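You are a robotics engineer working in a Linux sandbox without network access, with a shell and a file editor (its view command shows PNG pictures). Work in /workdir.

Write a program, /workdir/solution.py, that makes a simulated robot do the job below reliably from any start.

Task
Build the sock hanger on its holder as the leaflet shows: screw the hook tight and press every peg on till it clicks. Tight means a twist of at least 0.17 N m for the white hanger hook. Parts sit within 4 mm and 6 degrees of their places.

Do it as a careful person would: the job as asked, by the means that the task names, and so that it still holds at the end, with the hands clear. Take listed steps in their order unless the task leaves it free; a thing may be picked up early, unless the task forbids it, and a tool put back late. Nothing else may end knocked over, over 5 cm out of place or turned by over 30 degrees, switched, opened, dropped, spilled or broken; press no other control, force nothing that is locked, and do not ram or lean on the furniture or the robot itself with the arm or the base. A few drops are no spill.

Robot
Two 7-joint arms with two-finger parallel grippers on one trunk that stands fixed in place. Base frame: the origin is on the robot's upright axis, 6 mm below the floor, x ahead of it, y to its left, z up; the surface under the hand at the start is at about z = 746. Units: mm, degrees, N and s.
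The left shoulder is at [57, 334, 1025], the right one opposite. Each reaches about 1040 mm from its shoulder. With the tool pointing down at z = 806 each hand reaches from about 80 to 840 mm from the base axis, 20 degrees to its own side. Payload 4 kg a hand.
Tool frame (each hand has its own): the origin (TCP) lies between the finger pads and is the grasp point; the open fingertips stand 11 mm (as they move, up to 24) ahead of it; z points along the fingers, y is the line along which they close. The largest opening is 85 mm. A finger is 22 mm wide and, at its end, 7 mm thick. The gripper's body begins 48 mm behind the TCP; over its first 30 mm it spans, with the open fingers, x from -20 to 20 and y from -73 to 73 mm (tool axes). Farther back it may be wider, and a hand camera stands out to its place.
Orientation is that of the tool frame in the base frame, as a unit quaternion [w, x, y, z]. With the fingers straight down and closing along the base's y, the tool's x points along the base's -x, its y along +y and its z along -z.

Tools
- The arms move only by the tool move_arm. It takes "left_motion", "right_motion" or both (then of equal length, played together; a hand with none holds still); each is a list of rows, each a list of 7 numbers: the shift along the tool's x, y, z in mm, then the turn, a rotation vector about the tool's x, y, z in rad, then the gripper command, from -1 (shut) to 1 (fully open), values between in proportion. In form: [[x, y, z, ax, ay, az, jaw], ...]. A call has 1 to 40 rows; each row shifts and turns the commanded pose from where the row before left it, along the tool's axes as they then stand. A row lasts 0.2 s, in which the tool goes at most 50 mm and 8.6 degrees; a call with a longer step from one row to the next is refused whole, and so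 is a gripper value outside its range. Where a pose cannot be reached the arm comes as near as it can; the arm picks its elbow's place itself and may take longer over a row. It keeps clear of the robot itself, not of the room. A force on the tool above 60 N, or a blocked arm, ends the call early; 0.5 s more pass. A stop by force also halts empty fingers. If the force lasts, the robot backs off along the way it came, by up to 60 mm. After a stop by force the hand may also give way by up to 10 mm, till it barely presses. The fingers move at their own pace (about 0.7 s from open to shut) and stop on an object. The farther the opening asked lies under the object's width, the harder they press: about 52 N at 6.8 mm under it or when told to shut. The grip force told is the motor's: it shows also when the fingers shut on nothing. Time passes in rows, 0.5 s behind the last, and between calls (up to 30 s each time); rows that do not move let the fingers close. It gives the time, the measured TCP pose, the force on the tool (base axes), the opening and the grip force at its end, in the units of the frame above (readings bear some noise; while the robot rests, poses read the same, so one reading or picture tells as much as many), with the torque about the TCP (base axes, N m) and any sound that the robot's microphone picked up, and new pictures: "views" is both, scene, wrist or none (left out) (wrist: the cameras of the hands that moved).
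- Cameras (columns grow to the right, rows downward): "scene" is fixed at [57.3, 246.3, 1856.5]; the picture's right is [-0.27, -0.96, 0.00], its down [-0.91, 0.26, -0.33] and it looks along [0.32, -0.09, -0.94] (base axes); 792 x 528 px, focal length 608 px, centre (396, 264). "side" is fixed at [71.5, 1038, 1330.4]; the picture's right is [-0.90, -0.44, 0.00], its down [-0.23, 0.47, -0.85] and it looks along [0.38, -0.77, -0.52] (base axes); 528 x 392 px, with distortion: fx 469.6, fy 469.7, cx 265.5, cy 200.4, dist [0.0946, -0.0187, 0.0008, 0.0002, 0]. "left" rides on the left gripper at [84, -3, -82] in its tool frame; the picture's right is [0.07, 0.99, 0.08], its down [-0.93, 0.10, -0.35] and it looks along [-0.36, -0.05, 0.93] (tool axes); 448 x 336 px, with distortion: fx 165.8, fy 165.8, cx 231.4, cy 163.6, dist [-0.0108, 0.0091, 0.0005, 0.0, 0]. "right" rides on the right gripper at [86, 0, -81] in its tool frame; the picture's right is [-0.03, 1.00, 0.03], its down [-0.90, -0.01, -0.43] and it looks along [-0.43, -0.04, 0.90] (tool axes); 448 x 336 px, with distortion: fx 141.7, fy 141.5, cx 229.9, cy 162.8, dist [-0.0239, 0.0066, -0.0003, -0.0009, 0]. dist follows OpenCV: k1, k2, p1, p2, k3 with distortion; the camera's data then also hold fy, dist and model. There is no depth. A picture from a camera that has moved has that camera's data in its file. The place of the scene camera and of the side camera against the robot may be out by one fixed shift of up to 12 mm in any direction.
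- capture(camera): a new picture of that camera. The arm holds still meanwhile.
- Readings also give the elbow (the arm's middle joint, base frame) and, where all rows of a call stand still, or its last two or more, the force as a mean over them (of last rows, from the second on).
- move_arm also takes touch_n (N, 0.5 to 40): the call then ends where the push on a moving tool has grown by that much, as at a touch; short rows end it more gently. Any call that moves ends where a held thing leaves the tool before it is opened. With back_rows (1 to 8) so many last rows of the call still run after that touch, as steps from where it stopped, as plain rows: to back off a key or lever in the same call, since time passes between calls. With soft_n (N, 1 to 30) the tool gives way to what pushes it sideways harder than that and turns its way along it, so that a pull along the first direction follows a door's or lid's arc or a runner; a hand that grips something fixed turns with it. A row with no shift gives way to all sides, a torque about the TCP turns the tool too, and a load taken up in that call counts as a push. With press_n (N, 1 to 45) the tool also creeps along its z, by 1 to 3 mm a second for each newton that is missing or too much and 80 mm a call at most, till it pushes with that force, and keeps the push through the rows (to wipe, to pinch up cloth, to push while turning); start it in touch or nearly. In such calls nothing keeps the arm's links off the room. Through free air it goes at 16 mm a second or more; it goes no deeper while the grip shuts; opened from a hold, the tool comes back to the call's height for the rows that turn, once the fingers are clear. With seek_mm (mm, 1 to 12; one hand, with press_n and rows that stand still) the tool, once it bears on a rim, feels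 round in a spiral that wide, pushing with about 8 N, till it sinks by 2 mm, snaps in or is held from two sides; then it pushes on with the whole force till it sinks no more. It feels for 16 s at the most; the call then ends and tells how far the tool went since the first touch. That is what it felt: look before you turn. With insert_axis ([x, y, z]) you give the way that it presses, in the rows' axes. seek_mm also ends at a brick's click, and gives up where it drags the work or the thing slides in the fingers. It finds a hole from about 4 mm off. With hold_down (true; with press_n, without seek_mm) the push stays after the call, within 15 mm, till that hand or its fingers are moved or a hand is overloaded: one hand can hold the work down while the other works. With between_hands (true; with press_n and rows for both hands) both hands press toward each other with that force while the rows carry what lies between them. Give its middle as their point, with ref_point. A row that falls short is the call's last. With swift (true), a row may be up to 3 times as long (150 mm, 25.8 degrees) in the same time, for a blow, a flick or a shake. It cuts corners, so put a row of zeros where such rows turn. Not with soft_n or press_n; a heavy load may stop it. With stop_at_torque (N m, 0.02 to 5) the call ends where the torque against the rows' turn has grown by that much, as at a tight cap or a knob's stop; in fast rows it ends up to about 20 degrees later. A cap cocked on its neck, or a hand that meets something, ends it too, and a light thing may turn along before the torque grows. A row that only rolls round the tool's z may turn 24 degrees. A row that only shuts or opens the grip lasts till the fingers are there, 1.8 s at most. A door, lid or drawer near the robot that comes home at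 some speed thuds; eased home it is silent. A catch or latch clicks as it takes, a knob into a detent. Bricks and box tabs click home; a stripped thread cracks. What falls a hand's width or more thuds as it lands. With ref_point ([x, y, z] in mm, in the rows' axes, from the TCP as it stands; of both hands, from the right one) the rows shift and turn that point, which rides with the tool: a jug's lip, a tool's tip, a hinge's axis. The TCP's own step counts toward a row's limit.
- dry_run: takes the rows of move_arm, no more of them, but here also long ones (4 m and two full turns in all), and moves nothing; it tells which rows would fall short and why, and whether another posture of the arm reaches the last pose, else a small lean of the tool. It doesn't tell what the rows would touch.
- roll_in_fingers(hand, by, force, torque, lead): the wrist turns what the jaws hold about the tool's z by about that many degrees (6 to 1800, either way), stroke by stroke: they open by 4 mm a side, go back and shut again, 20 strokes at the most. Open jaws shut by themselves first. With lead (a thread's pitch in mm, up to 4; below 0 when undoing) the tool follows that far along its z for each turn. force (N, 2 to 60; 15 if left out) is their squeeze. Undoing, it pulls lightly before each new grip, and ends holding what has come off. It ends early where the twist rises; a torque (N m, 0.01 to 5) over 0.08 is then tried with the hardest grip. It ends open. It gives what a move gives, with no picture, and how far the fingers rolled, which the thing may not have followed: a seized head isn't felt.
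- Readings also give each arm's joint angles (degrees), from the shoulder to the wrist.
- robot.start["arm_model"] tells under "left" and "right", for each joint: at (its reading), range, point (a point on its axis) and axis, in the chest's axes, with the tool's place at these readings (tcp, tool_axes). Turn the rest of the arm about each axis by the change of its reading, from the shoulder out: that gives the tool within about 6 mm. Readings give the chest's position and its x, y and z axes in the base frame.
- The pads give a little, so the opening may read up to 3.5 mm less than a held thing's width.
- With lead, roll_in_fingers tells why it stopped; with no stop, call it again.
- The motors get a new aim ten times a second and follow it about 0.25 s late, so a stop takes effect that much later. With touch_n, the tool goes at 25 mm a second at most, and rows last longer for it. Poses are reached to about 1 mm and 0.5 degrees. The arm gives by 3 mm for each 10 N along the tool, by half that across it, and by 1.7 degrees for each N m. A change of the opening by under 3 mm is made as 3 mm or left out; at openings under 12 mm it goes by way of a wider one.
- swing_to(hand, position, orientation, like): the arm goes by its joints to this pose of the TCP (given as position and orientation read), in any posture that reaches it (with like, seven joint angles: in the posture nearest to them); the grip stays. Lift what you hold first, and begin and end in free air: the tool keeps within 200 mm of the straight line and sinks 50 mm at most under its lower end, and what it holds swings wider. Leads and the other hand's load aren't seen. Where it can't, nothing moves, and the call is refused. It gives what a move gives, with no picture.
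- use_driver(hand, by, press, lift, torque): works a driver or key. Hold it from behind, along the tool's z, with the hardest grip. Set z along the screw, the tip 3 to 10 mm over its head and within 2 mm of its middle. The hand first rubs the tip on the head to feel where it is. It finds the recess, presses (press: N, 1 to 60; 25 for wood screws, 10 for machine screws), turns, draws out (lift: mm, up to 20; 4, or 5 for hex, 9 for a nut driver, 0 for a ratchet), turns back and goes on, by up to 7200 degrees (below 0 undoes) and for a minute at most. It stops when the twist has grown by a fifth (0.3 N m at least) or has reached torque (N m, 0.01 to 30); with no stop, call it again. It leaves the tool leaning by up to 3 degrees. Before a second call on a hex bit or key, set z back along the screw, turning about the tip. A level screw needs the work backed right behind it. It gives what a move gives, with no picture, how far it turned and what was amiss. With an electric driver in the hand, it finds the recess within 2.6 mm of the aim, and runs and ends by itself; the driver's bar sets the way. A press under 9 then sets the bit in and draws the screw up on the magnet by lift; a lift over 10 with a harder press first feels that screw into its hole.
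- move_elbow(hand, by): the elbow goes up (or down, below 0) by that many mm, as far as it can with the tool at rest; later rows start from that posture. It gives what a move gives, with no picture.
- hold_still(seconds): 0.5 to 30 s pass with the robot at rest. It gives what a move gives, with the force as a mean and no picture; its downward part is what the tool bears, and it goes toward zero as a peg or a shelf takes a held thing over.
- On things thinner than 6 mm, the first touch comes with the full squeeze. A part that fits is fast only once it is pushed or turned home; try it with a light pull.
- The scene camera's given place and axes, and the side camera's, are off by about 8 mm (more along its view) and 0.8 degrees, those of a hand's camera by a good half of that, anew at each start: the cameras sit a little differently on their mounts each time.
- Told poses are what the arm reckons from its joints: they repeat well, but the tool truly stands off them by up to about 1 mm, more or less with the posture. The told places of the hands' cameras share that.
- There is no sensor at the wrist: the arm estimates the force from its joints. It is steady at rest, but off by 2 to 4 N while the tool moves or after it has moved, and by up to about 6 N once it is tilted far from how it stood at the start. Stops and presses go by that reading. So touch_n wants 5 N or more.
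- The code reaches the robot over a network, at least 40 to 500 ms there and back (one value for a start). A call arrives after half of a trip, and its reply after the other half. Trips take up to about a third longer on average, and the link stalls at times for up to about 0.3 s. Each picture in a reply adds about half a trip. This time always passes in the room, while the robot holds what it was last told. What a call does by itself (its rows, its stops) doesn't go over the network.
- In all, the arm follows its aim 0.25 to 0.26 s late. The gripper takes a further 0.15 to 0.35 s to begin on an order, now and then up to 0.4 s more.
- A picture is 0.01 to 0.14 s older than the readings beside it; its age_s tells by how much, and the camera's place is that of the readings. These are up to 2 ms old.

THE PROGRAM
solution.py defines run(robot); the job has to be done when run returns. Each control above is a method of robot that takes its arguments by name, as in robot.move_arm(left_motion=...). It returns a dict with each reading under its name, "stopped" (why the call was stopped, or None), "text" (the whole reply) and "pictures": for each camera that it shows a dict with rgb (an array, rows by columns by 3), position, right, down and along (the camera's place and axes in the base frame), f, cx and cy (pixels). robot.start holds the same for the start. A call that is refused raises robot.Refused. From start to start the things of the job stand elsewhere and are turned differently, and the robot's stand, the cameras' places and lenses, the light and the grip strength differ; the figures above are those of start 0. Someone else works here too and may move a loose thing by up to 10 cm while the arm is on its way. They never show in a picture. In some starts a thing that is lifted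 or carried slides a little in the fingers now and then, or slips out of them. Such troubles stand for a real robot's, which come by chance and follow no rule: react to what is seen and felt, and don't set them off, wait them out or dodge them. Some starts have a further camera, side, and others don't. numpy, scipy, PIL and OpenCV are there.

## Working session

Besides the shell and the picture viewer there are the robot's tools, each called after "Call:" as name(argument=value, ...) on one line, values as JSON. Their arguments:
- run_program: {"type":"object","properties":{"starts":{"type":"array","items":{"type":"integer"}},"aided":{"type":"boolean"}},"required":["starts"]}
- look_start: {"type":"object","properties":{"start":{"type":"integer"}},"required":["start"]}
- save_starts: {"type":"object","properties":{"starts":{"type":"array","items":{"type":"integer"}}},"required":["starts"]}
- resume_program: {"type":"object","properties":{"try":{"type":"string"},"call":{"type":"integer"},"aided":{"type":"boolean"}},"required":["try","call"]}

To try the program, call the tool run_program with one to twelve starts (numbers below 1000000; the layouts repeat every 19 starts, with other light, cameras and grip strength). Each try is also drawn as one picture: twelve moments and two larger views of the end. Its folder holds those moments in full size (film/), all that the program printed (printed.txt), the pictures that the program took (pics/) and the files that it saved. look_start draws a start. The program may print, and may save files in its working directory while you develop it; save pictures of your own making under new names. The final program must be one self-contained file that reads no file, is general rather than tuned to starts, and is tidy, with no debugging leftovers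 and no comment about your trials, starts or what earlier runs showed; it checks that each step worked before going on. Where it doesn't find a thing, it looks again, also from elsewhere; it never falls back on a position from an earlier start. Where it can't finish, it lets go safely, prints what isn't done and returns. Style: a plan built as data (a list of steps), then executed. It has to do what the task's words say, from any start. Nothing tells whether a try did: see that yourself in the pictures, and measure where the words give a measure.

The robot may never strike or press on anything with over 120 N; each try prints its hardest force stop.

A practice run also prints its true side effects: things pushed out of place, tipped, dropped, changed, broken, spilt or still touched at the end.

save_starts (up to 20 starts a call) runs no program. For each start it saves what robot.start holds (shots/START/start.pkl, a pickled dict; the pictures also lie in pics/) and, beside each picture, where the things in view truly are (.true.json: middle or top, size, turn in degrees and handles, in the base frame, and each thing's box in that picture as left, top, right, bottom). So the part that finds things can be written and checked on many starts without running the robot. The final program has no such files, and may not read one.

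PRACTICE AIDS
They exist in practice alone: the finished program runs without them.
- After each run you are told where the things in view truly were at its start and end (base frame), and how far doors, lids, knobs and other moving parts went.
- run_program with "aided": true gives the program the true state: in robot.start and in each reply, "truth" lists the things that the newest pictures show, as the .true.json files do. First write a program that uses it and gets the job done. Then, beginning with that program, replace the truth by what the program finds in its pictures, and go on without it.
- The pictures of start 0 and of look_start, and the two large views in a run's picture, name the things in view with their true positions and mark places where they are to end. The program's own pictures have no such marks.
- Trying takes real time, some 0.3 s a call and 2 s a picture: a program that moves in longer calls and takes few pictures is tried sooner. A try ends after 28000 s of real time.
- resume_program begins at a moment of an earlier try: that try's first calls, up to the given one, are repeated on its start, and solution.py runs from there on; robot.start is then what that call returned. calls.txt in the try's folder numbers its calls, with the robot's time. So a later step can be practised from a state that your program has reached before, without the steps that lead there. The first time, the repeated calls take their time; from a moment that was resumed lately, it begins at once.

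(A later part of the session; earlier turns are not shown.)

```bash
cd /workdir && cat src/10_geom.py src/20_kin.py src/25_shapes.py
```

```text
import heapq
import itertools
from collections import Counter, namedtuple
from contextlib import suppress
from functools import cached_property, lru_cache
from operator import itemgetter

import cv2
import numpy as np
from scipy import ndimage
from scipy.optimize import least_squares, linear_sum_assignment
from scipy.sparse.csgraph import connected_components
from scipy.spatial import ConvexHull, cKDTree
from scipy.spatial.transform import Rotation

HANDS = ("left", "right")
X, Y, Z = np.eye(3)


class Trouble(Exception):
    """A step did not work out; the message says what was seen or felt."""


# ---------------------------------------------------------------- frames (4 x 4, mm, degrees)

def unit(v):
    return np.asarray(v, float) / np.maximum(np.linalg.norm(v, axis=-1, keepdims=True), 1e-12)


def frame(at=(0, 0, 0), axes=np.eye(3)):
    pose = np.eye(4)
    pose[:3, :3], pose[:3, 3] = axes, at
    return pose


def shift(x=0.0, y=0.0, z=0.0):
    return frame((x, y, z))


def turn(vector):
    return frame(axes=cv2.Rodrigues(np.radians(np.asarray(vector, float)))[0])


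def nudge(six):
    return shift(*six[:3]) @ turn(six[3:])


def inverse(pose):
    return frame(-pose[:3, :3].T @ pose[:3, 3], pose[:3, :3].T)


def apply(pose, points):
    return np.asarray(points, float) @ pose[:3, :3].T + pose[:3, 3]


def turn_of(pose):
    return Rotation.from_matrix(pose[:3, :3]).as_rotvec(degrees=True)


def heading(v):
    return np.degrees(np.arctan2(v[1], v[0]))


def wrap(angle, period=360.0):
    return (angle + period / 2) % period - period / 2


def angle_between(a, b):
    return np.degrees(np.arccos(np.clip(unit(a) @ unit(b), -1, 1)))


def apart(a, b):
    """Distance and angle between two poses."""
    return np.linalg.norm(a[:3, 3] - b[:3, 3]), np.linalg.norm(turn_of(inverse(a) @ b))


def between(a, b, share):
    pose = a @ turn(share * turn_of(inverse(a) @ b))
    pose[:3, 3] = a[:3, 3] + share * (b[:3, 3] - a[:3, 3])
    return pose


def upright(at, yaw):
    return shift(*at) @ turn(yaw * Z)


FINGERS_DOWN = turn(180 * X)


# ---------------------------------------------------------------- the arm's joints

def spin(axis, degrees):
    """Rotation matrices about one axis for many angles."""
    k = np.cross(np.eye(3), axis)
    a = np.radians(degrees)[:, None, None]
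    return np.eye(3) + np.sin(a) * k + (1 - np.cos(a)) * (k @ k)


def links(tools, joints):
    """For rows of tool poses and joint places: points along the arm, the last two in the gripper's body and camera."""
    ends = [joints[:, 1], joints[:, 3], joints[:, 5], (tools @ [0, 0, -95, 1])[:, :3]]
    along = [a + share * (b - a) for a, b in zip(ends, ends[1:]) for share in (0.25, 0.5, 0.75, 1)]
    return np.stack(along + [(tools @ [65, 0, -100, 1])[:, :3]], 1)


def spacing(own, other):
    """How near each row of links comes to the other arm's."""
    return np.linalg.norm(own[:, :, None] - other, axis=3).min((1, 2), initial=1e3)


NO_LINKS, ARM_ROOM = np.empty((0, 3)), 155.0


class Kinematics:
    """One arm as shoulder, elbow and wrist; the elbow's swivel is the free choice."""

    SWIVELS = np.arange(-60.0, 61.0, 10.0)

    def __init__(self, model, chest):
        self.axes = unit(np.array(model["axis"]) @ chest[:3, :3].T)
        self.points = apply(chest, model["point"])
        self.tool = chest @ frame(model["tcp"], np.array(model["tool_axes"]).T)
        self.low, self.high = np.array(model["range"]).T
        tools, points, axes = self.forward(-np.array([model["at"]]))
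        self.tool, self.points, self.axes = tools[0], points[0], axes[0]
        self.signs = np.sign(self.axes.sum(1))
        self.shoulder = np.r_[self.points[0, :2], self.points[1, 2]]
        self.upper, self.fore = np.diff(self.points[[1, 3, 5], 2])
        self.hand = self.tool[2, 3] - self.points[5, 2]
        self.rightmost = -np.inf

    def forward(self, joints):
        """Tool poses, joint places and joint axes for rows of joint angles."""
        rot, at = np.tile(np.eye(3), (len(joints), 1, 1)), np.zeros((len(joints), 3))
        points, axes = [], []
        for axis, point, angles in zip(self.axes, self.points, np.transpose(joints)):
            points.append(rot @ point + at)
            axes.append(rot @ axis)
            rot = rot @ spin(axis, angles)
            at = points[-1] - rot @ point
        poses = np.tile(np.eye(4), (len(joints), 1, 1))
        poses[:, :3, :3], poses[:, :3, 3] = rot, at
        return poses @ self.tool, np.stack(points, 1), np.stack(axes, 1)

    @lru_cache(maxsize=16)
    def links(self, posture):
        return links(*self.forward(np.array([posture]))[:2])[0]

    def _solve(self, wrists, axes):
        span = np.linalg.norm(wrists, axis=1)
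        cos_bend = (span ** 2 - self.upper ** 2 - self.fore ** 2) / (2 * self.upper * self.fore)
        bend = np.arccos(np.clip(cos_bend, -1, 1))
        lean = np.arctan2(self.fore * np.sin(bend), self.upper + self.fore * np.cos(bend))[:, None]
        line = unit(wrists)
        side = unit(np.cross(Z, line))
        swivel = np.radians(self.SWIVELS)[:, None]
        upper = np.cos(lean) * line + np.sin(lean) * (np.cos(swivel) * np.cross(line, side) + np.sin(swivel) * side)
        back = np.where((upper[:, :2] * line[:, :2]).sum(1) < 0, -1.0, 1.0)
        q = np.zeros((len(wrists), 7))
        q[:, 0] = heading((back[:, None] * upper).T)
        q[:, 1] = back * np.degrees(np.arccos(np.clip(upper[:, 2], -1, 1)))
        rot = spin(Z, q[:, 0]) @ spin(Y, q[:, 1])
        q[:, 2] = heading(np.einsum("nji,nj->in", rot, wrists))
        q[:, 3] = np.degrees(bend)
        rot = rot @ spin(Z, q[:, 2]) @ spin(Y, q[:, 3])
        rest = rot.transpose(0, 2, 1) @ axes @ self.tool[:3, :3].T
        over = np.where(rest[:, 0, 2] < -0.5 * np.abs(rest[:, 1, 2]), -1.0, 1.0)
        q[:, 4] = heading((over[:, None] * rest[:, :, 2]).T)
        q[:, 5] = over * np.degrees(np.arccos(np.clip(rest[:, 2, 2], -1, 1)))
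        rest = (spin(Z, q[:, 4]) @ spin(Y, q[:, 5])).transpose(0, 2, 1) @ rest
        q[:, 6] = heading(rest[:, :, 0].T)
        return q * self.signs

    def postures(self, pose, beside=NO_LINKS):
        """Joint angles for each swivel, and how awkward each is beside the other arm's links (inf: out of reach)."""
        wrist = pose[:3, 3] - self.hand * pose[:3, 2] - self.shoulder
        q = self._solve(np.tile(wrist, (len(self.SWIVELS), 1)), pose[:3, :3])
        tools, joints, _ = self.forward(q)
        q = self._solve(wrist + pose[:3, 3] - tools[:, :3, 3], pose[:3, :3])
        room, aside = np.minimum(q - self.low, self.high - q).min(1), spacing(links(tools, joints), beside) - ARM_ROOM
        cost = ((self.SWIVELS / 40) ** 2 + np.maximum(0, 14 - room) / 8 + np.maximum(0, 35 - q[:, 3]) / 8
                + np.maximum(0, 20 - np.abs(q[:, 5])) / 15 + np.maximum(0, 90 - aside) / 70)
        possible = (room > 3) & (q[:, 3] > 16) & (aside > 0) & (joints[:, 3:, 1].min(1) > self.rightmost)
        return q, np.where(possible, cost, np.inf)

    def best(self, poses, beside=NO_LINKS):
        """The posture at the first pose from which all the poses are reached best, and its cost."""
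        first, total = self.postures(poses[0], beside)
        before = first
        for pose in poses[1:]:
            if not np.isfinite(total).any():
                break
            q, cost = self.postures(pose, beside)
            total = np.maximum(total, np.where(np.abs(q - before)[:, 4:].max(1) < 110, cost, np.inf))
            before = q
        return first[np.argmin(total)], total.min()

    def nearest(self, pose, like):
        """The posture at a pose that is most like the given one, or None."""
        q, cost = self.postures(pose)
        unlike = np.abs(q - like).sum(1) + 1e-3 * cost
        return q[unlike.argmin()] if np.isfinite(unlike.min()) else None


# ---------------------------------------------------------------- shapes, as unions of convex solids

def box(x0, x1, y0, y1, z0, z1):
    return np.array(list(itertools.product((x0, x1), (y0, y1), (z0, z1))), float)


def circle(radius, z, count=16, x=0.0):
    angles = np.arange(count) * 2 * np.pi / count
    return np.c_[x + radius * np.cos(angles), radius * np.sin(angles), np.full(count, z)]


def drum(radius, z0, z1, count=16, x=0.0):
    return np.vstack([circle(radius, z0, count, x), circle(radius, z1, count, x)])


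def placed(pose, solids):
    return [apply(pose, solid) for solid in solids]


def thinned(points, cell):
    return points[np.unique(np.round(points / cell).astype(int), axis=0, return_index=True)[1]]


def scattered(points, count):
    """Some of the points that lie far apart, beginning with the first."""
    chosen = [points[0]]
    while len(chosen) < count:
        chosen.append(points[cKDTree(chosen).query(points)[0].argmax()])
    return np.array(chosen)


class Shape:
    def __init__(self, solids, scale=1.0, grain=3.0):
        self.solids, self.grain = [scale * solid for solid in solids], grain
        self.corners = np.vstack(self.solids)
        self.middle = (self.corners.min(0) + self.corners.max(0)) / 2
        self.radius = np.linalg.norm(self.corners - self.middle, axis=1).max()

    @cached_property
    def planes(self):
        return [np.unique(ConvexHull(solid).equations.round(5), axis=0) for solid in self.solids]

    def distance(self, points):
        """About how far each point lies outside the shape."""
        return np.min([(points @ planes[:, :3].T + planes[:, 3]).max(1) for planes in self.planes], 0)

    @cached_property
    def skin(self):
        points = [self.corners]
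        for solid in self.solids:
            for a, b, c in solid[ConvexHull(solid).simplices]:
                u, v = np.meshgrid(*(np.linspace(0, 1, int(np.linalg.norm(end - a) / self.grain) + 2) for end in (b, c)))
                points.append((a + u[..., None] * (b - a) + v[..., None] * (c - a))[u + v <= 1])
        return thinned(np.vstack(points), self.grain)

    @cached_property
    def bulk(self):
        ranges = (np.arange(low + 0.5, high, self.grain / 2) for low, high in zip(self.corners.min(0), self.corners.max(0)))
        grid = np.stack(np.meshgrid(*ranges), -1).reshape(-1, 3)
        return grid[self.distance(grid) < 0]

    @cached_property
    def core(self):
        """Points well inside and far apart, the first in the thickest place."""
        depth = -self.distance(self.bulk)
        return scattered(np.vstack([self.bulk[depth.argmax()], self.bulk[depth > min(0.2 * depth.max(), 2.5) + 0.1]]), 20)

    @cached_property
    def rests(self):
        """Poses in which the shape may lie on the plane z = 0."""
        faces, centre = ConvexHull(self.corners).equations, self.bulk.mean(0)
        around = np.vstack([circle(1, 0, 4), -Z, circle(1, 0, 12)])
        depths, downs = -(faces[:, :3] @ centre + faces[:, 3]), []
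        for way in np.roll(around, np.ptp(self.corners, axis=0).argmax() + 1, axis=1):
            face = faces[(faces[:, :3] @ way / depths).argmax(), :3]
            if all(angle_between(face, down) > 20 for down in downs):
                downs.append(face)
        poses = [turn(unit(np.cross(down + 1e-4 * Y, -Z)) * angle_between(down, -Z)) for down in downs]
        return [shift(z=-apply(pose, self.corners)[:, 2].min()) @ pose for pose in poses]


def finger_tip(gap):
    """How far the fingertips stand ahead of the TCP."""
    return np.sqrt(57.5 ** 2 - (gap / 2 - 5.7) ** 2) - 33


@lru_cache(maxsize=None)
def gripper(gap):
    tip, pad = finger_tip(gap), gap / 2
    knuckle = box(-14, 14, pad, pad + 32, tip - 56, tip - 47)
    finger = [box(-11, 11, pad, pad + 10, tip - 38, tip),
              np.vstack([box(-11, 11, pad, pad + 14, tip - 38, tip - 20), knuckle]),
              np.vstack([knuckle, box(-20, 20, pad, pad + 14, tip - 50, tip - 39), box(-20, 20, 6, 64 + gap / 9, -92, -60)])]
    return Shape(finger + [solid * [1, -1, 1] for solid in finger]
                 + [drum(41, -150, -63, 12), box(62, 106, -24, 24, -122, -72), drum(47, -330, -150, 12),
                    box(0, 82, -47, 47, -205, -145), box(-55, 0, -20, 20, -135, -84)], grain=10)


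class Kit:
    """The hanger's parts and its holder at the size seen. The holder's origin is the middle of the hub's top."""

    HUB_RADIUS, POST_RADIUS, BASE_RADIUS, BASE_TOP, TABLE = 41.0, 120.3, 133.0, -106.8, -117.2
    PINS, RING_HEIGHT, RING_RADIUS, WIRE = (78.3, 124.8), 79.8, 26.5, 4.3

    def __init__(self, scale):
        self.scale = scale
        self.stand = Shape([drum(self.BASE_RADIUS, self.TABLE, self.BASE_TOP, 72), drum(22, self.BASE_TOP, -25)]
                           + [apply(turn(60 * k * Z), drum(5.1, self.BASE_TOP, -23.3, x=self.POST_RADIUS)) for k in range(6)], scale, 4)
        self.hub = Shape([drum(self.HUB_RADIUS, -25, 0, 48), drum(7.3, 0, 16)], scale)
        self.arm = Shape([box(0, 7.9, -7.2, 7.2, 0, 22), box(7.9, 134.8, -4, 4, 0, 12.5),
                          np.vstack([box(7.9, 24, -4, 4, 0, 22), box(48, 49, -4, 4, 0, 12.5)])]
                         + [drum(2.6, 12.5, 21.1, 12, x) for x in self.PINS], scale)
        wings = [np.vstack([box(7.5, 10.5, -17.8, -6.8, -35, -34.7), box(0, 5.6, -17.8, -6.8, -62.1, -62)]) * [side, 1, 1]
                 for side in (1, -1)]
        self.peg = Shape([np.vstack([drum(6.5, -15.3, -1.3, 20), circle(5.2, 0, 20)]), box(-2.6, 2.6, -13.7, 0, -8, -2.9),
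                          box(-1.8, 1.8, -13.7, -10.9, -62, -8),
                          np.vstack([box(-5.6, 5.6, -17.8, -6.8, -62.1, -62), box(-3, 3, -17.8, -6.8, -89, -88)])]
                         + wings, scale)
        self.hook = Shape([drum(37, 0, 3.1, 36), np.vstack([drum(14.3, 3.1, 19, 20), circle(5.8, 25, 20)])]
                          + self._wire(), scale)
        self.rack = Shape([box(-73.3, 73.3, -47, 47, 0, 23)], scale, 5)
        self.hub_face = scale * self._hub_face()

    def _wire(self):
        angles = np.radians(np.linspace(-119, 101, 12))
        ring = self.RING_RADIUS * np.c_[np.sin(angles), 0 * angles, np.cos(angles)] + self.RING_HEIGHT * Z
        line = np.vstack([24 * Z, 45.7 * Z, ring])
        section = circle(self.WIRE, 0, 10)
        loops = [point + section[:, :1] * np.cross(Y, way) + section[:, 1:2] * Y
                 for point, way in zip(line, unit(np.gradient(line, axis=0)))]
        return [np.vstack(pair) for pair in zip(loops, loops[1:])]

    def _hub_face(self):
        mouth = np.arcsin(4.7 / self.HUB_RADIUS)
        rim = np.linspace(mouth, np.pi / 3 - mouth, 9)
        slot = [(27, -4.7, 0), (27, -7.8, 0), (18, -7.8, 0), (18, 7.8, 0), (27, 7.8, 0), (27, 4.7, 0)]
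        sixth = np.vstack([slot, self.HUB_RADIUS * np.c_[np.cos(rim), np.sin(rim), 0 * rim]])
        return np.vstack([apply(turn(60 * k * Z), sixth) for k in range(6)])

    def arm_seat(self, slot):
        """An arm's place against the hub."""
        return turn(60 * slot * Z) @ shift(18.6 * self.scale, 0, -22.3 * self.scale)

    def rack_places(self):
        """For each hole of a rack, the two ways in which a peg may stand there."""
        return [[upright(self.scale * np.array([x, y, 92.5]), yaw) @ shift(y=12.3 * self.scale) for yaw in (0, 180)]
                for x in (-53, 0, 53) for y in (-26.5, 26.5)]

    def peg_seat(self, pin):
        """A peg's place against its arm."""
        return shift(self.PINS[pin] * self.scale, 0, 27.8 * self.scale)


class Seat:
    """A part's place on the thing that takes it."""

    def __init__(self, parent, offset):
        self.parent, self.offset, self.clicked = parent, offset, False

    @property
    def pose(self):
        return self.parent.pose @ self.offset


class Thing:
    """A shape of some colour at a pose; `seat` is where on the hanger it has been fitted."""

    def __init__(self, name, shape, colour, pose):
        self.name, self.shape, self.colour, self.pose, self.seat = name, shape, colour, pose, None

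    @property
    def solids(self):
        return placed(self.pose, self.shape.solids)

    @property
    def middle(self):
        return apply(self.pose, self.shape.middle)

    @property
    def heading(self):
        """The way its length points."""
        return heading(self.pose[:3, np.ptp(self.shape.corners, axis=0).argmax()])

    def sits_in(self, seat):
        off, askew = apart(self.pose, seat.pose)
        return off < 11 and askew < 15 if self.name == "hook" else off < 4 and askew < 6

    def overlaps(self, other):
        return any(a.shape.distance(apply(inverse(a.pose) @ b.pose, b.shape.core)).min() < 0 for a, b in ((self, other), (other, self)))
```

```bash
cd /workdir && cat src/65_bench.py src/70_rig.py src/75_move.py
```

```text
# ---------------------------------------------------------------- what stands on the table

STOCK = [("rack", "warm", 2), ("arm", "teal", 6), ("peg", "yellow", 6), ("peg", "pink", 6), ("hook", "plastic", 1)]
LYING, STANDING, ANYHOW = [4, 4, 0.5, 2, 0.5, 5], [1.5, 1.5, 0.5, 1, 1, 2], [5, 5, 5, 12, 6, 6]
SURE = {"rack": 0.62, "arm": 0.62, "peg": 0.5, "hook": 0.7}


class Bench:
    """The things known to be on the table, and ways to find the others. `leads` are places where things were lost."""

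    def __init__(self, holder, scale, shots):
        self.kit = Kit(scale)
        self.table = holder[2, 3] + scale * Kit.TABLE
        self.stand, self.hub = Thing("holder", self.kit.stand, "wood", holder), Thing("hub", self.kit.hub, "white", holder)
        self.leaflet, self.face = find_leaflet(shots, holder[:3, 3], self.table)
        self.things, self.leads, self.used = [self.stand, self.hub, self.leaflet], [], []
        self.seats = {"teal": [Seat(self.hub, self.kit.arm_seat(slot)) for slot in range(6)],
                      "plastic": [Seat(self.hub, upright(8.5 * scale * Z, yaw)) for yaw in range(0, 360, 20)]}

    def named(self, name, colour=None):
        return [thing for thing in self.things if thing.name == name and colour in (None, thing.colour)]

    def missing(self):
        counts = [(name, colour, count - len(self.named(name, colour))) for name, colour, count in STOCK]
        return [entry for entry in counts if entry[2] > 0]

    def free_seats(self, colour):
        return [seat for seat in self.seats.get(colour, ()) if all(thing.seat is not seat for thing in self.things)]

    def pin_under(self, thing):
        """The free seat on whose pin a peg hangs, however it is turned."""
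        return next((seat for seat in self.free_seats(thing.colour) if thing.name == "peg" and apart(seat.pose, thing.pose)[0] < 7), None)

    def forget(self, thing):
        if thing in self.things:
            self.things.remove(thing)
            self.leads.append(np.minimum(thing.middle, [np.inf, np.inf, self.table + 90]))

    def views(self, shots, *without):
        """Each picture with a screen of the robot and the known things."""
        solids = [solid for thing in self.things if thing not in without for solid in thing.solids]
        for shot in shots:
            shot.woods = [thing.solids for thing in self.named("rack") + [self.stand]]
        return [(shot, heights(shot, shot.robot + solids)) for shot in shots]

    def vacant(self, places):
        """Those places that lie in the work area and off the leaflet."""
        inside = (np.abs(places[:, :2] - self.hub.pose[:2, 3] - [40, 0]) < [400, 660]).all(1) & (places[:, 0] > 170)
        footprint = cKDTree(apply(self.leaflet.pose, self.leaflet.shape.skin)[:, :2])
        return places[inside & (footprint.query(places[:, :2])[0] > 20)]

    def spot(self, pose):
        """A pose off the hanger, as a seat."""
        return Seat(self.stand, inverse(self.stand.pose) @ pose)

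    def spots(self, thing):
        """Ways to lay a thing down as it is in roomy places, which lie between places where things lay, and so on the table."""
        used = np.array(self.used)[:, :2]
        places = thinned((used[:, None] + used).reshape(-1, 2) / 2, 30)
        taken = cKDTree(np.vstack([apply(other.pose, other.shape.skin)[:, :2] for other in self.things if other is not thing]))
        beyond = np.linalg.norm(places - self.hub.pose[:2, 3], axis=1) - 160
        worth = np.minimum(np.minimum(taken.query(places)[0], beyond), 170) - np.linalg.norm(np.abs(places) - [500, 250], axis=1) / 5
        rest = shift(*-thing.middle[:2], 2 - np.vstack(thing.solids)[:, 2].min()) @ thing.pose
        return [self.spot(upright([*place, self.table], yaw) @ rest)
                for place in scattered(places[np.argsort(-worth)[:18]], 3) for yaw in range(0, 360, 45)]

    def overhangs(self, place):
        """Whether a peg or its seat is on the hanger, beyond the posts."""
        *off, rise = (place.pose - self.hub.pose)[:3, 3]
        return rise > 0 and np.hypot(*off) > Kit.POST_RADIUS * self.kit.scale

    def swivel(self, x, y, angle):
        """A small shift, and a turn about the hub."""
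        return self.hub.pose @ upright((x, y, 0), angle) @ inverse(self.hub.pose)

    def skew(self, arm):
        """By what angle about the hub a fitted arm is off its post."""
        now, meant = (apply(inverse(self.hub.pose) @ pose, 101 * self.kit.scale * X) for pose in (arm.pose, arm.seat.pose))
        return wrap(heading(now) - heading(meant))

    def displace(self, arm, change):
        """Note that a fitted arm has moved, with its pegs."""
        for thing in [arm] + [peg for peg in self.named("peg") if peg.seat and peg.seat.parent is arm]:
            thing.pose = change @ thing.pose

    def _admit(self, tried, ratings, count):
        """Add up to `count` of the supposed things, the surest first."""
        for best in np.argsort(ratings)[::-1]:
            thing = tried[best]
            rivals = [other for other in self.things if other.name == thing.name or thing.name in ("hook", "rack") and not thing.seat]
            if count and ratings[best] > SURE[thing.name] and not any(map(thing.overlaps, rivals)):
                self.things.append(thing)
                self.used.append(thing.middle)
                count -= 1

    def search(self, name, colour, shots, count):
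        """Add things of a kind that lie on the table in their usual way."""
        shape, views = getattr(self.kit, name), self.views(shots)
        rests = [np.eye(4)] + [rest for rest in shape.rests if name == "hook" and rest[2, 0] < -0.97]
        tried = [Thing(name, shape, colour, pose) for rest in rests if count for pose in
                 itertools.islice(guesses(shape, colour, shift(z=self.table) @ rest, views, self.vacant), 4 + 4 * count)]
        self._admit(tried, [rating(thing, views, LYING, [5, 3, 2, 1.5]) for thing in tried], count)

    def search_rack(self, rack, shots):
        """Add the pegs that stand in a rack's holes."""
        places = [[rack.pose @ way for way in ways] for ways in self.kit.rack_places()]
        for ways in places:
            tried = [Thing(name, self.kit.peg, colour, pose) for name, colour, _ in self.missing() if name == "peg" for pose in ways]
            if tried and not any(map(tried[0].overlaps, self.named("peg"))):
                others = [solid for other in places if other is not ways for solid in placed(other[0], self.kit.peg.solids[2:])]
                views = [(shot, np.maximum(screen, heights(shot, others))) for shot, screen in self.views(shots)]
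                self._admit(tried, [rating(peg, views, STANDING, [2.5, 1.5, 1.5]) for peg in tried], 1)

    def take_stock(self, shots):
        """Look for what is missing where and as such things are laid out."""
        self.search("rack", "warm", shots, 2 - len(self.named("rack")))
        for rack in self.named("rack"):
            self.search_rack(rack, shots)
        for name, colour, count in self.missing():
            if name in ("arm", "hook"):
                self.search(name, colour, shots, count)

    def search_round(self, place, shots):
        """Look in close pictures of a place for missing parts, however they lie, and in the free seats."""
        def near(points):
            return self.vacant(points[np.linalg.norm((points - place)[:, :2], axis=1) < 190])

        for rack in self.named("rack"):
            self.search_rack(rack, shots)
        for name, colour, _ in self.missing():
            shape, views = getattr(self.kit, name), self.views(shots)
            if name in ("arm", "peg"):
                poses = poses_along(shape, next(blobs(colour, self.table + np.arange(3, 140, 4), 3, views, near), None))
            else:
                poses = [pose for rest in (shape.rests if name == "hook" else [np.eye(4)]) for pose in
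                         itertools.islice(guesses(shape, colour, shift(z=self.table) @ rest, views, near), 3)]
            tried = [Thing(name, shape, colour, pose) for pose in poses]
            ratings = [rating(thing, views, ANYHOW, [8, 6, 4, 3, 2, 1.5]) for thing in tried]
            for seat in self.free_seats(colour):
                tried.append(Thing(name, shape, colour, seat.pose))
                ratings.append(rating(tried[-1], views, ANYHOW, [8, 6, 4, 3, 2, 1.5]))
            for thing in tried:
                thing.seat = next((seat for seat in self.free_seats(colour) if thing.sits_in(seat)), None)
            self._admit(tried, ratings, 1)

    def traces(self, shots):
        """Places where the colour of a missing part shows."""
        views, levels = self.views(shots), self.table + np.r_[5, 15, 28, 60, 100, 120]
        return [blob.mean(0) for name, colour, _ in self.missing() if name != "rack"
                for blob in itertools.islice(blobs(colour, levels, 6, views, self.vacant), 2)]

    def forget_moved(self, shot, *held):
        """Forget the loose things whose place on the table is in plain sight and empty."""
        for thing in [thing for thing in self.things[3:] if not thing.seat and thing.name != "peg" and thing not in held]:
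            if np.linalg.norm(shot.local(thing.middle)) < 330 and shot.shows(shot.project(thing.middle), 20):
                strength, visible = seen(shot, thing.colour, apply(thing.pose, thing.shape.core), self.views([shot], thing)[0][1])
                if visible.mean() > 0.6 and strength.sum() < 0.12 * visible.sum():
                    for lost in [thing] + [peg for peg in self.named("peg") if not peg.seat and peg.overlaps(thing)]:
                        self.forget(lost)


# ---------------------------------------------------------------- the robot

OPEN, SHUT = 85.0, 0.0
SIDE = {"left": 1.0, "right": -1.0}
OTHER = {"left": "right", "right": "left"}


class Rig:
    """The robot's controls in terms of poses. `aim` follows each hand's commanded pose."""

    def __init__(self, robot):
        self.robot, self.now = robot, dict(robot.start)
        chest = frame(self.now["chest position"], np.array(self.now["chest axes"]).T)
        self.arms = {hand: Kinematics(self.now["arm_model"][hand], chest) for hand in HANDS}
        self.aim = {hand: self.pose(hand) for hand in HANDS}
        self.opening = {hand: OPEN for hand in HANDS}
        self.mounts = {hand: [] for hand in HANDS}
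        self.fix = {camera: np.eye(4) for camera in HANDS + ("scene", "side")}
        self.sounds = []

    def pose(self, hand):
        w, *xyz = self.now[hand + "_orientation"]
        return frame(self.now[hand + "_position"], Rotation.from_quat([*xyz, w]).as_matrix())

    def joints(self, hand):
        return np.array(self.now[hand + "_joint angles"], float)

    def gap(self, hand):
        return float(np.clip(self.now[hand + "_finger_gap"], SHUT, OPEN))

    def twist(self, hand):
        return self.now[hand + "_ft_torque"][2]

    def force(self, hand):
        return np.array(self.now[hand + "_ft_force"], float)

    def clicked(self):
        return any("snap" in sound or "click" in sound for sound in self.sounds)

    def mount(self, hand):
        """The told place of the hand's camera in the tool's frame."""
        mean = np.mean(self.mounts[hand], 0)
        left, _, right = np.linalg.svd(mean[:3, :3])
        return frame(mean[:3, 3], left @ right)

    def body(self, camera):
        """Solids of the robot that may stand in a camera's view."""
        solids = []
        for hand in HANDS:
            parts = gripper(round(self.gap(hand))).solids
            solids += placed(self.pose(hand), parts[:7] if hand == camera else parts)
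            if hand != camera:
                joints = self.arms[hand].forward(self.joints(hand)[None])[1][0, [0, 1, 3, 5]]
                for a, b in zip(joints, joints[1:]):
                    solids += [box(-45, 45, -45, 45, -45, 45) + point for point in np.linspace(a, b, 6)]
        return solids

    def shot(self, camera, picture):
        shot = Shot(picture, camera, self.fix[camera])
        shot.robot = self.body(camera)
        if camera in HANDS:
            self.mounts[camera].append(inverse(self.pose(camera)) @ shot.told)
            shot.tool = shot.told @ inverse(self.mount(camera))
        return shot

    def capture(self, camera):
        return self.shot(camera, self.robot.capture(camera=camera)["pictures"][camera])

    def _note(self, reply):
        self.now.update(reply)
        self.sounds += [line.lower() for line in reply["text"].splitlines() if line.startswith("heard")]

    def rows(self, hand, poses, step=48.0, angle=8.4):
        jaw, rows = self.opening[hand] / OPEN * 2 - 1, []
        for a, b in zip([self.aim[hand]] + poses, poses):
            count = max(1, int(np.ceil(np.max(np.divide(apart(a, b), (step, angle))))))
            stops = [between(a, b, share) for share in np.linspace(0, 1, count + 1)]
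            for move in (inverse(p) @ q for p, q in zip(stops, stops[1:])):
                rows.append([*move[:3, 3].tolist(), *np.radians(turn_of(move)).tolist(), jaw])
        return rows

    def move(self, hand, poses, step=48.0, angle=8.4, rest=0, **options):
        """Go through the poses in straight lines; tells why the robot stopped, if it did."""
        rows = self.rows(hand, poses + poses[-1:] * rest, step, angle)
        for first in range(0, len(rows), 40):
            self._note(self.robot.move_arm(**{hand + "_motion": rows[first:first + 40]}, **options))
            if self.now["stopped"]:
                break
        reached = self.pose(hand)
        astray = self.now["stopped"] or options or max(apart(reached, poses[-1])) > 1.5
        self.aim[hand] = reached if astray else between(poses[-1], reached, 0.3)
        return self.now["stopped"]

    def shift(self, hand, by):
        return self.move(hand, [shift(*by) @ self.aim[hand]], step=4)

    def stay(self, hand, rows=1, **options):
        return self.move(hand, [self.aim[hand]], rest=rows - 1, **options)

    def grip(self, hand, opening):
        self.opening[hand] = float(opening)
        return self.stay(hand)

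    def swing(self, hand, pose, posture, halvings=3):
        """Go to a pose by the joints; where the robot finds no way for the whole, it often does for the halves."""
        x, y, z, w = Rotation.from_matrix(pose[:3, :3]).as_quat().tolist()
        try:
            self._note(self.robot.swing_to(hand=hand, position=pose[:3, 3].tolist(), orientation=[w, x, y, z],
                                           like=posture.tolist()))
        except self.robot.Refused:
            if not halvings:
                raise
            half = (self.joints(hand) + posture) / 2
            return (self.swing(hand, self.arms[hand].forward(half[None])[0][0], half, halvings - 1)
                    or self.swing(hand, pose, posture, halvings - 1))
        self.aim[hand] = self.pose(hand)
        return self.now["stopped"]


# ---------------------------------------------------------------- moving clear of everything

AMPLE = 25.0


class Space:
    """What a hand has to keep clear of: clouds of points, the table, and the table's two ends."""

    def __init__(self, clouds, table, ends):
        self.clouds, self.table, self.ends = clouds, table, ends
        self.lows, self.highs = (np.array([pick(cloud, 0) for cloud in clouds]) for pick in (np.min, np.max))

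    def room(self, shape, pose, above=1.0):
        """The gap round a shape at a pose, up to AMPLE; it has to stay `above` the table."""
        corners = apply(pose, shape.corners)
        low, high = corners.min(0), corners.max(0)
        if low[2] < self.table + above or low[1] < self.ends[0] or high[1] > self.ends[1]:
            return -AMPLE
        near = np.flatnonzero(((self.highs > low - AMPLE) & (self.lows < high + AMPLE)).all(1))
        points = apply(inverse(pose), np.vstack([self.clouds[i] for i in near] + [np.empty((0, 3))]))
        points = points[((points > shape.corners.min(0) - AMPLE) & (points < shape.corners.max(0) + AMPLE)).all(1)]
        return min(shape.distance(points).min(), AMPLE) if len(points) else AMPLE

    def floor(self, place):
        """The level of whatever lies under a place."""
        points = np.vstack(self.clouds)
        return points[(np.linalg.norm((points - place)[:, :2], axis=1) < 6) & (points[:, 2] < place[2] + 3), 2].max(initial=self.table)

    def escape(self, pose, riders):
        """Poses by which a tool and the shapes that ride on it get back and up into the open; empty if no way is found."""
        def room(at):
            return min(self.room(shape, shift(*at) @ pose @ offset, -5) for shape, offset in riders)

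        steps = [step for step in itertools.product((-8, 0, 8), (-8, 0, 8), (0, 8)) if any(step)]
        queue, known, away = [(0.0, [(0, 0, 0)], room((0, 0, 0)))], {(0, 0, 0)}, Z - pose[:3, 2]
        while queue and len(known) < 500:
            _, path, before = heapq.heappop(queue)
            if all(room(path[-1] + rise * Z) > 12 for rise in range(0, 200, 20)):
                return [shift(*at) @ pose for at in path + [path[-1] + 30 * Z]]
            for at in {tuple(np.add(path[-1], step)) for step in steps} - known:
                known.add(at)
                if (gap := room(at)) >= min(before, 3):
                    heapq.heappush(queue, (np.hypot(*at[:2]) / 4 - away @ at - 2 * min(gap, 12), path + [at], gap))
        return []


class Mover:
    """Takes the hands from place to place.

    `loads` holds, for each hand, a thing and its pose in the tool. While one hand works the other is parked, unless it
    has a load or is `leaning` on something.
    """

    def __init__(self, rig, bench):
        self.rig, self.bench = rig, bench
        self.loads, self.parked, self.leaning = {}, set(), set()
        middle = bench.hub.pose[1, 3]
        self.ends = min(-490, middle - 600), max(490, middle + 750)
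        rig.arms["right"].rightmost = self.ends[0] + 55
        self.parking = {}
        for hand, side in SIDE.items():
            pose = shift(400, side * max(400, side * middle + 460), bench.table + 400) @ FINGERS_DOWN
            self.parking[hand] = pose, rig.arms[hand].best([pose])[0]

    def is_busy(self, hand):
        return hand in self.loads or hand in self.leaning

    def best(self, hand, poses, alone=False):
        """The best posture for the poses beside the other arm, and its cost."""
        other = OTHER[hand]
        posture = self.rig.joints(other) if self.is_busy(other) and not alone else self.parking[other][1]
        return self.rig.arms[hand].best(poses, self.rig.arms[other].links(tuple(posture)))

    def space(self, *without, hands=()):
        clouds = [apply(thing.pose, thing.shape.skin) for thing in self.bench.things if thing not in without]
        clouds += [apply(self.rig.pose(hand), gripper(round(self.rig.gap(hand))).skin) for hand in hands]
        return Space(clouds, self.bench.table, self.ends)

    def _is_free(self, hand, space, postures):
        """Whether the hand, its load and its arm stay clear while the joints go from posture to posture."""
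        rig, other = self.rig, OTHER[hand]
        path = np.vstack([np.linspace(a, b, int(np.abs((b - a) * [3, 3, 3, 3, 2, 2, 1]).max() / 8) + 2)
                          for a, b in zip(postures, postures[1:])])
        poses, joints, _ = rig.arms[hand].forward(path)
        gaps = spacing(links(poses, joints), rig.arms[other].links(tuple(rig.joints(other))))
        if gaps.min() < min(ARM_ROOM, *gaps[[0, -1]]) - 3 or joints[1:, 3:, 1].min() < min(space.ends[0] + 45, joints[0, 3:, 1].min()):
            return False
        shapes = [(gripper(round(rig.gap(hand))), np.eye(4))]
        if hand in self.loads:
            shapes.append((self.loads[hand][0].shape, self.loads[hand][1]))
        for shape, offset in shapes:
            least = min(AMPLE, *(space.room(shape, pose @ offset) for pose in poses[[0, -1]])) - 3
            if any(space.room(shape, pose @ offset, 12) < least for pose in poses[1:-1]):
                return False
        return True

    def _routes(self, hand, goal, posture):
        """Ways to the goal, the lowest first: a pose to rise to, and the postures to swing through from there."""
        arm, here, joints = self.rig.arms[hand], self.rig.aim[hand], self.rig.joints(hand)

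        def lifted(pose, like):
            rises = [shift(z=rise) @ pose for rise in np.arange(35, self.bench.table + 470 - pose[2, 3], 35)]
            return [(pose, like)] + [(up, q) for up in rises if (q := arm.nearest(up, like)) is not None]

        pairs = sorted(itertools.product(lifted(here, joints), lifted(goal, posture)),
                       key=lambda pair: sum(pose[2, 3] ** 2 for pose, _ in pair))
        for (up, first), (_, last) in pairs:
            yield up, [first, last]
        for (up, first), (_, last) in pairs:
            yield up, [first, np.r_[self.parking[hand][1][:6], (first[6] + last[6]) / 2], last]

    def _legs(self, hand, first, last):
        """Postures that split a swing into legs that are nearly straight."""
        places = self.rig.arms[hand].forward(np.linspace(first, last, 13))[0][:, :3, 3]
        bulge = np.linalg.norm(places - np.linspace(places[0], places[-1], 13), axis=1).max()
        if bulge < 140 and places[:, 2].min() > places[[0, -1], 2].min() - 30:
            return [last]
        return self._legs(hand, first, (first + last) / 2) + self._legs(hand, (first + last) / 2, last)

    def travel(self, hand, goal, posture):
        """Take the hand to the goal; tells whether there was a free way."""
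        rig, arm = self.rig, self.rig.arms[hand]
        space = self.space(*self.loads.get(hand, ())[:1], hands=[OTHER[hand]])
        route = next((route for route in self._routes(hand, goal, posture) if self._is_free(hand, space, route[1])), None)
        if route is None:
            return False
        self.parked.discard(hand)
        up, postures = route
        if apart(up, rig.aim[hand])[0] > 1:
            self.line(hand, up)
        for leg in [leg for pair in zip(postures, postures[1:]) for leg in self._legs(hand, *pair)]:
            pose = goal if leg is posture else arm.forward(leg[None])[0][0]
            try:
                stopped = rig.swing(hand, pose, leg)
            except rig.robot.Refused:
                return False
            if stopped:
                raise Trouble(f"the {hand} hand was stopped: {stopped}")
        if max(apart(rig.aim[hand], goal)) > 2:
            self.line(hand, goal, rest=1)
        return True

    def approach(self, hand, *poses):
        """Travel to the first pose, in a posture that suits the others too."""
        self.park(OTHER[hand])
        posture, cost = self.best(hand, poses)
        if not (np.isfinite(cost) and self.travel(hand, poses[0], posture)):
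            raise Trouble(f"no free way for the {hand} hand")

    def line(self, hand, *poses, **options):
        for path in (poses, poses[-1:], poses[-1:]):
            if stopped := self.rig.move(hand, list(path), **options):
                raise Trouble(f"the {hand} hand was stopped: {stopped}")
            if max(apart(self.rig.pose(hand), poses[-1])) < 1.8:
                return
            if np.linalg.norm(self.rig.force(hand)) > 14:
                raise Trouble(f"the {hand} hand meets something")
        if max(apart(self.rig.pose(hand), poses[-1])) > 6:
            raise Trouble(f"the {hand} hand fell short of its aim")

    def park(self, hand):
        if hand not in self.parked and not self.is_busy(hand):
            if not self.travel(hand, *self.parking[hand]):
                raise Trouble(f"no free way aside for the {hand} hand")
            self.parked.add(hand)

    def look(self, hand, target, distance, roll=0.0, lean=(0, 0, 0)):
        """A list of one picture of a place, the camera being rolled and leant about as asked; empty if out of reach."""
        eye = self.rig.mount(hand)[:3, 3]
        self.park(OTHER[hand])
        outward, space = unit((target - self.rig.arms[hand].shoulder) * [1, 1, 0]), self.space(hands=[OTHER[hand]])
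        for farther, extra in itertools.product((0, 50, 100), (0, 12, -12, 24, -24, 36, 48)):
            pose = turn(np.cross(Z, lean - extra * outward)) @ turn((heading(outward) + roll) * Z) @ FINGERS_DOWN
            pose[:3, 3] = target - apply(pose, eye + (distance + farther) * turn(-14 * Y)[:3, 2])
            posture, cost = self.best(hand, [pose])
            if cost < 2 and space.room(gripper(round(self.rig.gap(hand))), pose, AMPLE) >= AMPLE and self.travel(hand, pose, posture):
                return [self.rig.capture(hand)]
        return []
```

```bash
cd /workdir && cat src/80_plan.py
```

```text
# ---------------------------------------------------------------- choosing part, hand, grasp and seat

HOVER, PLAY, BARRED, HOPELESS = 45.0, 11.0, 100.0, 25.0
LIFT = {"arm": 50.0, "hook": 50.0, "peg": 100.0}
HANDLE = {"arm": (101, 0, 6), "hook": (0, 0, 35), "peg": (0, -12.3, -64)}
PEG_END, SHOVE = (0, -12.3, -89), 42.0
Carry = namedtuple("Carry", "thing seat hand grasp")
by_cost = itemgetter(0)


class Grasp:
    """The tool's pose against a part, the width between the fingers there, and how awkward it is.

    The tool comes and goes straight down and up, unless the grasp has `ways` of its own for that.
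    """

    def __init__(self, pose, width, cost, ways=None):
        self.pose, self.width, self.cost, self.ways = pose, width, cost, ways
        self.opening = width + PLAY if width else SHUT


def pinches(at, width, cost, tilts, beyond=None, aside=0.0):
    """Grasps that close along the y axis of `at` and lean about it, with the camera on its +x side.

    The tips reach `beyond` its origin, which lies `aside` of their middle; or else they reach down to its level.
    """
    found = []
    for tilt in tilts:
        depth = -11 * np.tan(np.radians(abs(tilt))) if beyond is None else beyond
        pose = at @ turn(tilt * Y) @ shift(-aside * np.sign(tilt), 0, finger_tip(width) - depth) @ FINGERS_DOWN
        found.append(Grasp(pose, width, cost + (tilt / 40) ** 2 + max(tilt, 0) / 40))
    return found


@lru_cache(maxsize=None)
def grasps(kit, name):
    """The good ways to hold a part for fitting it."""
    size, tilts, found = kit.scale, (0, -12, -24, -36, -48, -58, 12, 24, 36), []
    for side in (0, 180):
        if name == "arm":
            for x, cost in ((42, 0), (54, 0.3), (101, 2)):
                found += pinches(upright((x * size, 0, 3), side), 8 * size, cost + (180 - side) / 200, tilts)
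        elif name == "peg":
            found += pinches(upright((0, -3.6 * size, -7.5 * size), side), 20.2 * size, side / 900, tilts, 7.5 * size)
            found += pinches(upright((0, 0, -12.5 * size), side + 90), 13 * size, 1.0, (0, -12, -24, -34, 12, 24))
        else:
            for angle in range(-84, 85, 12):
                wire = shift(z=Kit.RING_HEIGHT * size) @ turn(angle * Y) @ shift(z=Kit.RING_RADIUS * size)
                hidden = angle < -12 if side == 0 else angle > 12
                found += pinches(wire @ turn(side * Z), 2 * Kit.WIRE * size, (angle / 80) ** 2 + 3 * hidden, [0], 13.5)
    skin = getattr(kit, name).skin
    return [grasp for grasp in found if gripper(round(grasp.width + 4)).distance(apply(inverse(grasp.pose), skin)).min() > 0]


POKES = [poke for yaw in range(0, 360, 30) for poke in pinches(turn(yaw * Z), SHUT, 0, (0, -24, -38, -52, 24), 0, 9.5)]


def strokes(name, tool):
    """The tool's poses on its way straight down to a part or a seat."""
    return [shift(z=rise) @ tool for rise in (LIFT[name], LIFT[name] / 3, 0)]


class Planner:
    """Chooses carries. `failures` counts the troubles for each place, with each grasp and with each hand."""

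    def __init__(self, mover):
        self.mover, self.bench, self.failures, self.visited = mover, mover.bench, Counter(), []

    def blame(self, carry):
        self.failures.update(itertools.product(carry[:2], carry[2:]))

    def crossing(self, hand, place):
        """The cost of reaching across, above all where the other hand may have to help."""
        across = -SIDE[hand] * place.pose[1, 3]
        if self.bench.overhangs(place):
            return max(across + SIDE[hand] * self.bench.hub.pose[1, 3], 0) / 40
        return max(across - 100, 0) / 100

    def costs(self, name, options, place, *without):
        """For each grasp and hand: how awkward it is at a part or seat, and the wrist's roll there."""
        mover, alone = self.mover, isinstance(place, Seat)
        busy = [hand for hand in HANDS if mover.is_busy(hand) and not alone]
        space = mover.space(*without, hands=busy)
        costs, rolls = np.full((len(options), 2), BARRED), np.zeros((len(options), 2))
        for number, grasp in enumerate(options):
            path = strokes(name, place.pose @ grasp.pose)
            _, lopsided, upward, _ = path[-1][2]
            if upward > 0.05 or abs(lopsided) > 0.35:
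                continue
            for side, hand in enumerate(HANDS):
                posture, cost = mover.best(hand, path[::2], alone)
                cost += self.failures[place, grasp] + self.failures[place, hand] / 2 + self.crossing(hand, place)
                costs[number, side], rolls[number, side] = BARRED if hand in busy else min(cost, BARRED), posture[6]
            if costs[number].min() < BARRED:
                room = min([space.room(gripper(round(grasp.opening)), pose) for pose in path]
                           + [space.room(gripper(round(grasp.width)), path[-1])])
                costs[number] += grasp.cost + max(0, 7 - room) / 4 + (room < 1) * HOPELESS + 1 + upward
        return costs, rolls

    def carry_costs(self, name, sources, seats, *without):
        """For each source, seat, good grasp and hand: the carry's cost. A peg's good grasps are known to clear its arm."""
        options = grasps(self.bench.kit, name)
        picks = np.array([self.costs(name, options, source, source, *without) for source in sources])[:, None]
        puts = np.array([self.costs(name, options, seat, *without, *[seat.parent] * (name == "peg"),
                                    *[source for source in sources if apart(source.pose, seat.pose)[0] < 30]) for seat in seats])[None]
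        return (picks + puts)[:, :, 0] + np.abs(picks - puts)[:, :, 1] / 300 + [0.4 * (hand in self.mover.parked) for hand in HANDS]

    def choose(self, things, seats):
        """The next carry, such that the other things can still reach the other seats. What is held out or has fallen goes first."""
        name, mover = things[0].name, self.mover
        fallen = [thing for thing in things if thing.pose[2, 2] < 0.9 or self.bench.pin_under(thing)]
        urgent = ([thing for thing, _ in mover.loads.values()] + fallen)[:1]
        things = urgent or things
        if pin := self.bench.pin_under(things[0]):
            seats = [pin]
        costs = self.carry_costs(name, things, seats, *urgent)
        least = costs.min((2, 3))
        pairs = [pair for pair in zip(*linear_sum_assignment(least ** 1.5)) if least[pair] < HOPELESS]
        if not pairs:
            return self.detour(things[least.min(1).argmin()], seats)

        def carry(pair):
            number, side = np.unravel_index(costs[pair].argmin(), costs[pair].shape)
            return Carry(things[pair[0]], seats[pair[1]], HANDS[side], grasps(self.bench.kit, name)[number])

        def turn_in_line(pair):
            """Parts on or under the hanger go first, then those of the hand that is at work, the awkward ones first."""
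            thing = things[pair[0]]
            reach = np.linalg.norm(apply(thing.pose, thing.shape.core)[:, :2] - self.bench.hub.pose[:2, 3], axis=1).min()
            return min(reach, 200 if name == "arm" else 160), carry(pair).hand in mover.parked, -least[pair]

        return carry(min(pairs, key=turn_in_line))

    def snatches(self, thing):
        """Rough grasps that have room, the best first.

        Each is the tool's pose, its opening, the pose to which the fingers turn the thing, and whether they hold it firmly.
        """
        space, others, found = self.mover.space(), self.mover.space(thing), []
        points = apply(thing.pose, [self.bench.kit.scale * np.array(HANDLE[thing.name]), *thing.shape.core])
        for point, askew in itertools.product(points, range(-60, 61, 10)):
            at = upright([*point[:2], max(point[2] - 10, others.floor(point) + 2)], thing.heading + askew)
            turned, opening = at @ turn(askew * Z) @ inverse(at) @ thing.pose, 28 + abs(askew) // 5
            if askew and others.room(thing.shape, shift(z=6) @ turned) < 0:
                continue
            off = np.linalg.norm(point - points[0])
            cost = abs(askew) / 8 + min(off, 20) / 6
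            for side in (0, 180):
                for grasp in pinches(at @ turn(side * Z), 12, cost, (24, 0, -20, -36, -50, -62, -70), 0, 11):
                    if space.room(gripper(opening), grasp.pose) > 0.5:
                        room = others.room(gripper(opening), grasp.pose @ shift(z=-12))
                        found.append((grasp.cost - min(room, 7) / 2, grasp.pose, opening, turned, off < 9 and abs(askew) < 25))
        return [entry[1:] for entry in sorted(found, key=by_cost)]

    def clearing(self, thing, hand, grasp, spots, onward=0.0):
        """The cost and the carry of laying a thing down on the best of the spots."""
        costs = np.array([self.costs(thing.name, [grasp], spot, thing)[0][0, HANDS.index(hand)] for spot in spots]) + onward
        return costs.min(), Carry(thing, spots[costs.argmin()], hand, grasp)

    def meeting(self, thing, hand, grasp):
        """The cost and the carry of holding a thing out upright, for the other hand to take it."""
        mover, arms, found = self.mover, self.mover.rig.arms, [(BARRED, thing.pose)]
        space, fingers = mover.space(thing), gripper(round(grasp.opening))
        giver = Space([apply(grasp.pose, fingers.skin)], -np.inf, (-np.inf, np.inf))
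        takes = [take for take in grasps(self.bench.kit, thing.name) if take.cost < 1.2 and
                 min(giver.room(gripper(round(take.opening)), pose) for pose in strokes(thing.name, take.pose)) > 10]
        for x, y, z, yaw in itertools.product((350, 470), (-160, 0, 160), (240, 340), range(0, 360, 30)) if takes else ():
            pose = upright((x, y, self.bench.table + z), yaw) @ shift(*-thing.shape.middle)
            tool = pose @ grasp.pose
            posture, cost = mover.best(hand, [tool, tool @ shift(z=-HOVER)])
            off_trunk = apply(tool, -arms[hand].hand * Z)[0] > 220
            if cost < 2 and off_trunk and min(space.room(fingers, tool), space.room(thing.shape, pose)) >= AMPLE:
                beside = arms[hand].links(tuple(posture))
                costs = [arms[OTHER[hand]].best(strokes(thing.name, pose @ take.pose)[::2], beside)[1] for take in takes]
                found.append((cost + min(costs) + np.minimum(costs, 4).mean(), pose))
        cost, pose = min(found, key=by_cost)
        return cost, Carry(thing, self.bench.spot(pose), hand, grasp)

    def detour(self, thing, seats):
        """A carry that brings an awkwardly lying thing to where it will lie better, or to the other hand.

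        It has no hand if none can get at the thing.
        """
        mover, found = self.mover, []
        if mover.loads:
            raise Trouble(f"the other hand cannot take the {thing.name} over")
        spots = self.bench.spots(thing)
        onward = np.minimum(self.carry_costs(thing.name, spots, seats, thing).min((1, 2, 3)) / 2, 15)
        for tool, opening, turned, firm in self.snatches(thing)[:30]:
            fingers = gripper(opening), np.eye(4)
            way_in = mover.space().escape(tool, [fingers])[::-1] if len(found) < 6 else []
            way_out = way_in and mover.space(thing).escape(shift(z=4) @ tool, [fingers, (thing.shape, inverse(tool) @ turned)])
            grasp = Grasp(inverse(turned) @ tool, opening - PLAY, len(found) / 2, (way_in, way_out))
            for hand in HANDS if way_out else ():
                reach = mover.best(hand, [way_in[0], tool, way_out[-1]])[1] + self.crossing(hand, thing)
                if reach < HOPELESS:
                    goals = [self.clearing(thing, hand, grasp, spots, onward)] + ([self.meeting(thing, hand, grasp)] if firm else [])
                    cost, carry = min(goals, key=by_cost)
                    found += [(reach + cost + grasp.cost, carry)] * int(cost < HOPELESS)
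        return self.in_turn(found, thing) if found else Carry(thing, None, None, None)

    def in_turn(self, found, thing):
        """The cheapest of the found ways, or the next one each time that the thing is met at the same place again."""
        again = sum(np.linalg.norm(place - thing.middle) < 10 for place in self.visited)
        self.visited.append(thing.middle)
        return sorted(found, key=by_cost)[again % len(found)][1]

    def shoves(self, thing, stick, grasp):
        """The tool's poses at the beginning and end of strokes by which a held peg's end pushes a thing away from the hub."""
        space, others, riders = self.mover.space(stick), self.mover.space(stick, thing), self.riders(stick, grasp)
        centre, end = apply(thing.pose, thing.shape.bulk.mean(0)), self.bench.kit.scale * np.array(PEG_END)
        ways = apply(turn(thing.heading * Z), circle(1, 0, 12))
        for way in sorted(ways, key=lambda way: way @ (self.bench.hub.pose[:3, 3] - centre))[:7]:
            if min(others.room(thing.shape, shift(*by * way + 4 * Z) @ thing.pose) for by in (SHOVE / 2, SHOVE)) < 0:
                continue
            for tilt, yaw, roll in itertools.product((25, 45, 60), range(0, 360, 10), range(0, 360, 90)):
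                at = upright([*centre[:2], others.floor(centre) + 7], yaw) @ turn(tilt * Y) @ turn(roll * Z) @ shift(*-end)
                back = next((by for by in range(12, 80, 8) if space.room(stick.shape, shift(*-by * way) @ at) > 2), 0)
                path = [shift(*by * way) @ at @ grasp.pose for by in np.linspace(-4, SHOVE + 4, 5) - back]
                if back and all(others.room(shape, tool @ offset) > 2 for shape, offset in riders for tool in path):
                    yield path[0], path[-1]

    @staticmethod
    def riders(thing, grasp):
        return [(gripper(round(grasp.width)), np.eye(4)), (thing.shape, inverse(grasp.pose))]

    def shove(self, thing):
        """How to get at a thing with a peg from a rack as a stick: the carry that borrows the peg, and the tool's way."""
        mover, options, found = self.mover, grasps(self.bench.kit, "peg"), []
        sticks = [peg for peg in self.bench.named("peg") if not peg.seat and peg is not thing]
        costs = np.array([self.costs("peg", options, stick, stick)[0] for stick in sticks])
        for side, hand in enumerate(HANDS if sticks else ()):
            which, number = np.unravel_index(costs[..., side].argmin(), costs.shape[:2])
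            stick, grasp, cost = sticks[which], options[number], costs[which, number, side]
            ranked = ((mover.best(hand, stroke)[1], stroke) for stroke in self.shoves(thing, stick, grasp))
            usable = itertools.islice((entry for entry in ranked if entry[0] < 4), 12 * int(cost < HOPELESS))
            for reach, (first, last) in sorted(usable, key=by_cost)[:4]:
                if way := mover.space(stick).escape(first, self.riders(stick, grasp)):
                    found.append((cost + reach, (Carry(stick, self.bench.spot(stick.pose), hand, grasp), way[::-1] + [last])))
        if not found:
            self.bench.forget(thing)
            raise Trouble(f"no hand can get at the loose {thing.name}")
        return self.in_turn(found, thing)

    def hold(self, things, options):
        """The easiest way for a free hand to get at one of these fitted parts."""
        costs = np.array([self.costs(thing.name, options, thing, thing)[0] for thing in things])
        costs += [0.4 * (hand in self.mover.parked) for hand in HANDS]
        which, number, side = np.unravel_index(costs.argmin(), costs.shape)
        if costs.min() >= HOPELESS:
            raise Trouble(f"no free hand can get at a fitted {things[0].name}")
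        return Carry(things[which], things[which].seat, HANDS[side], options[number])
```

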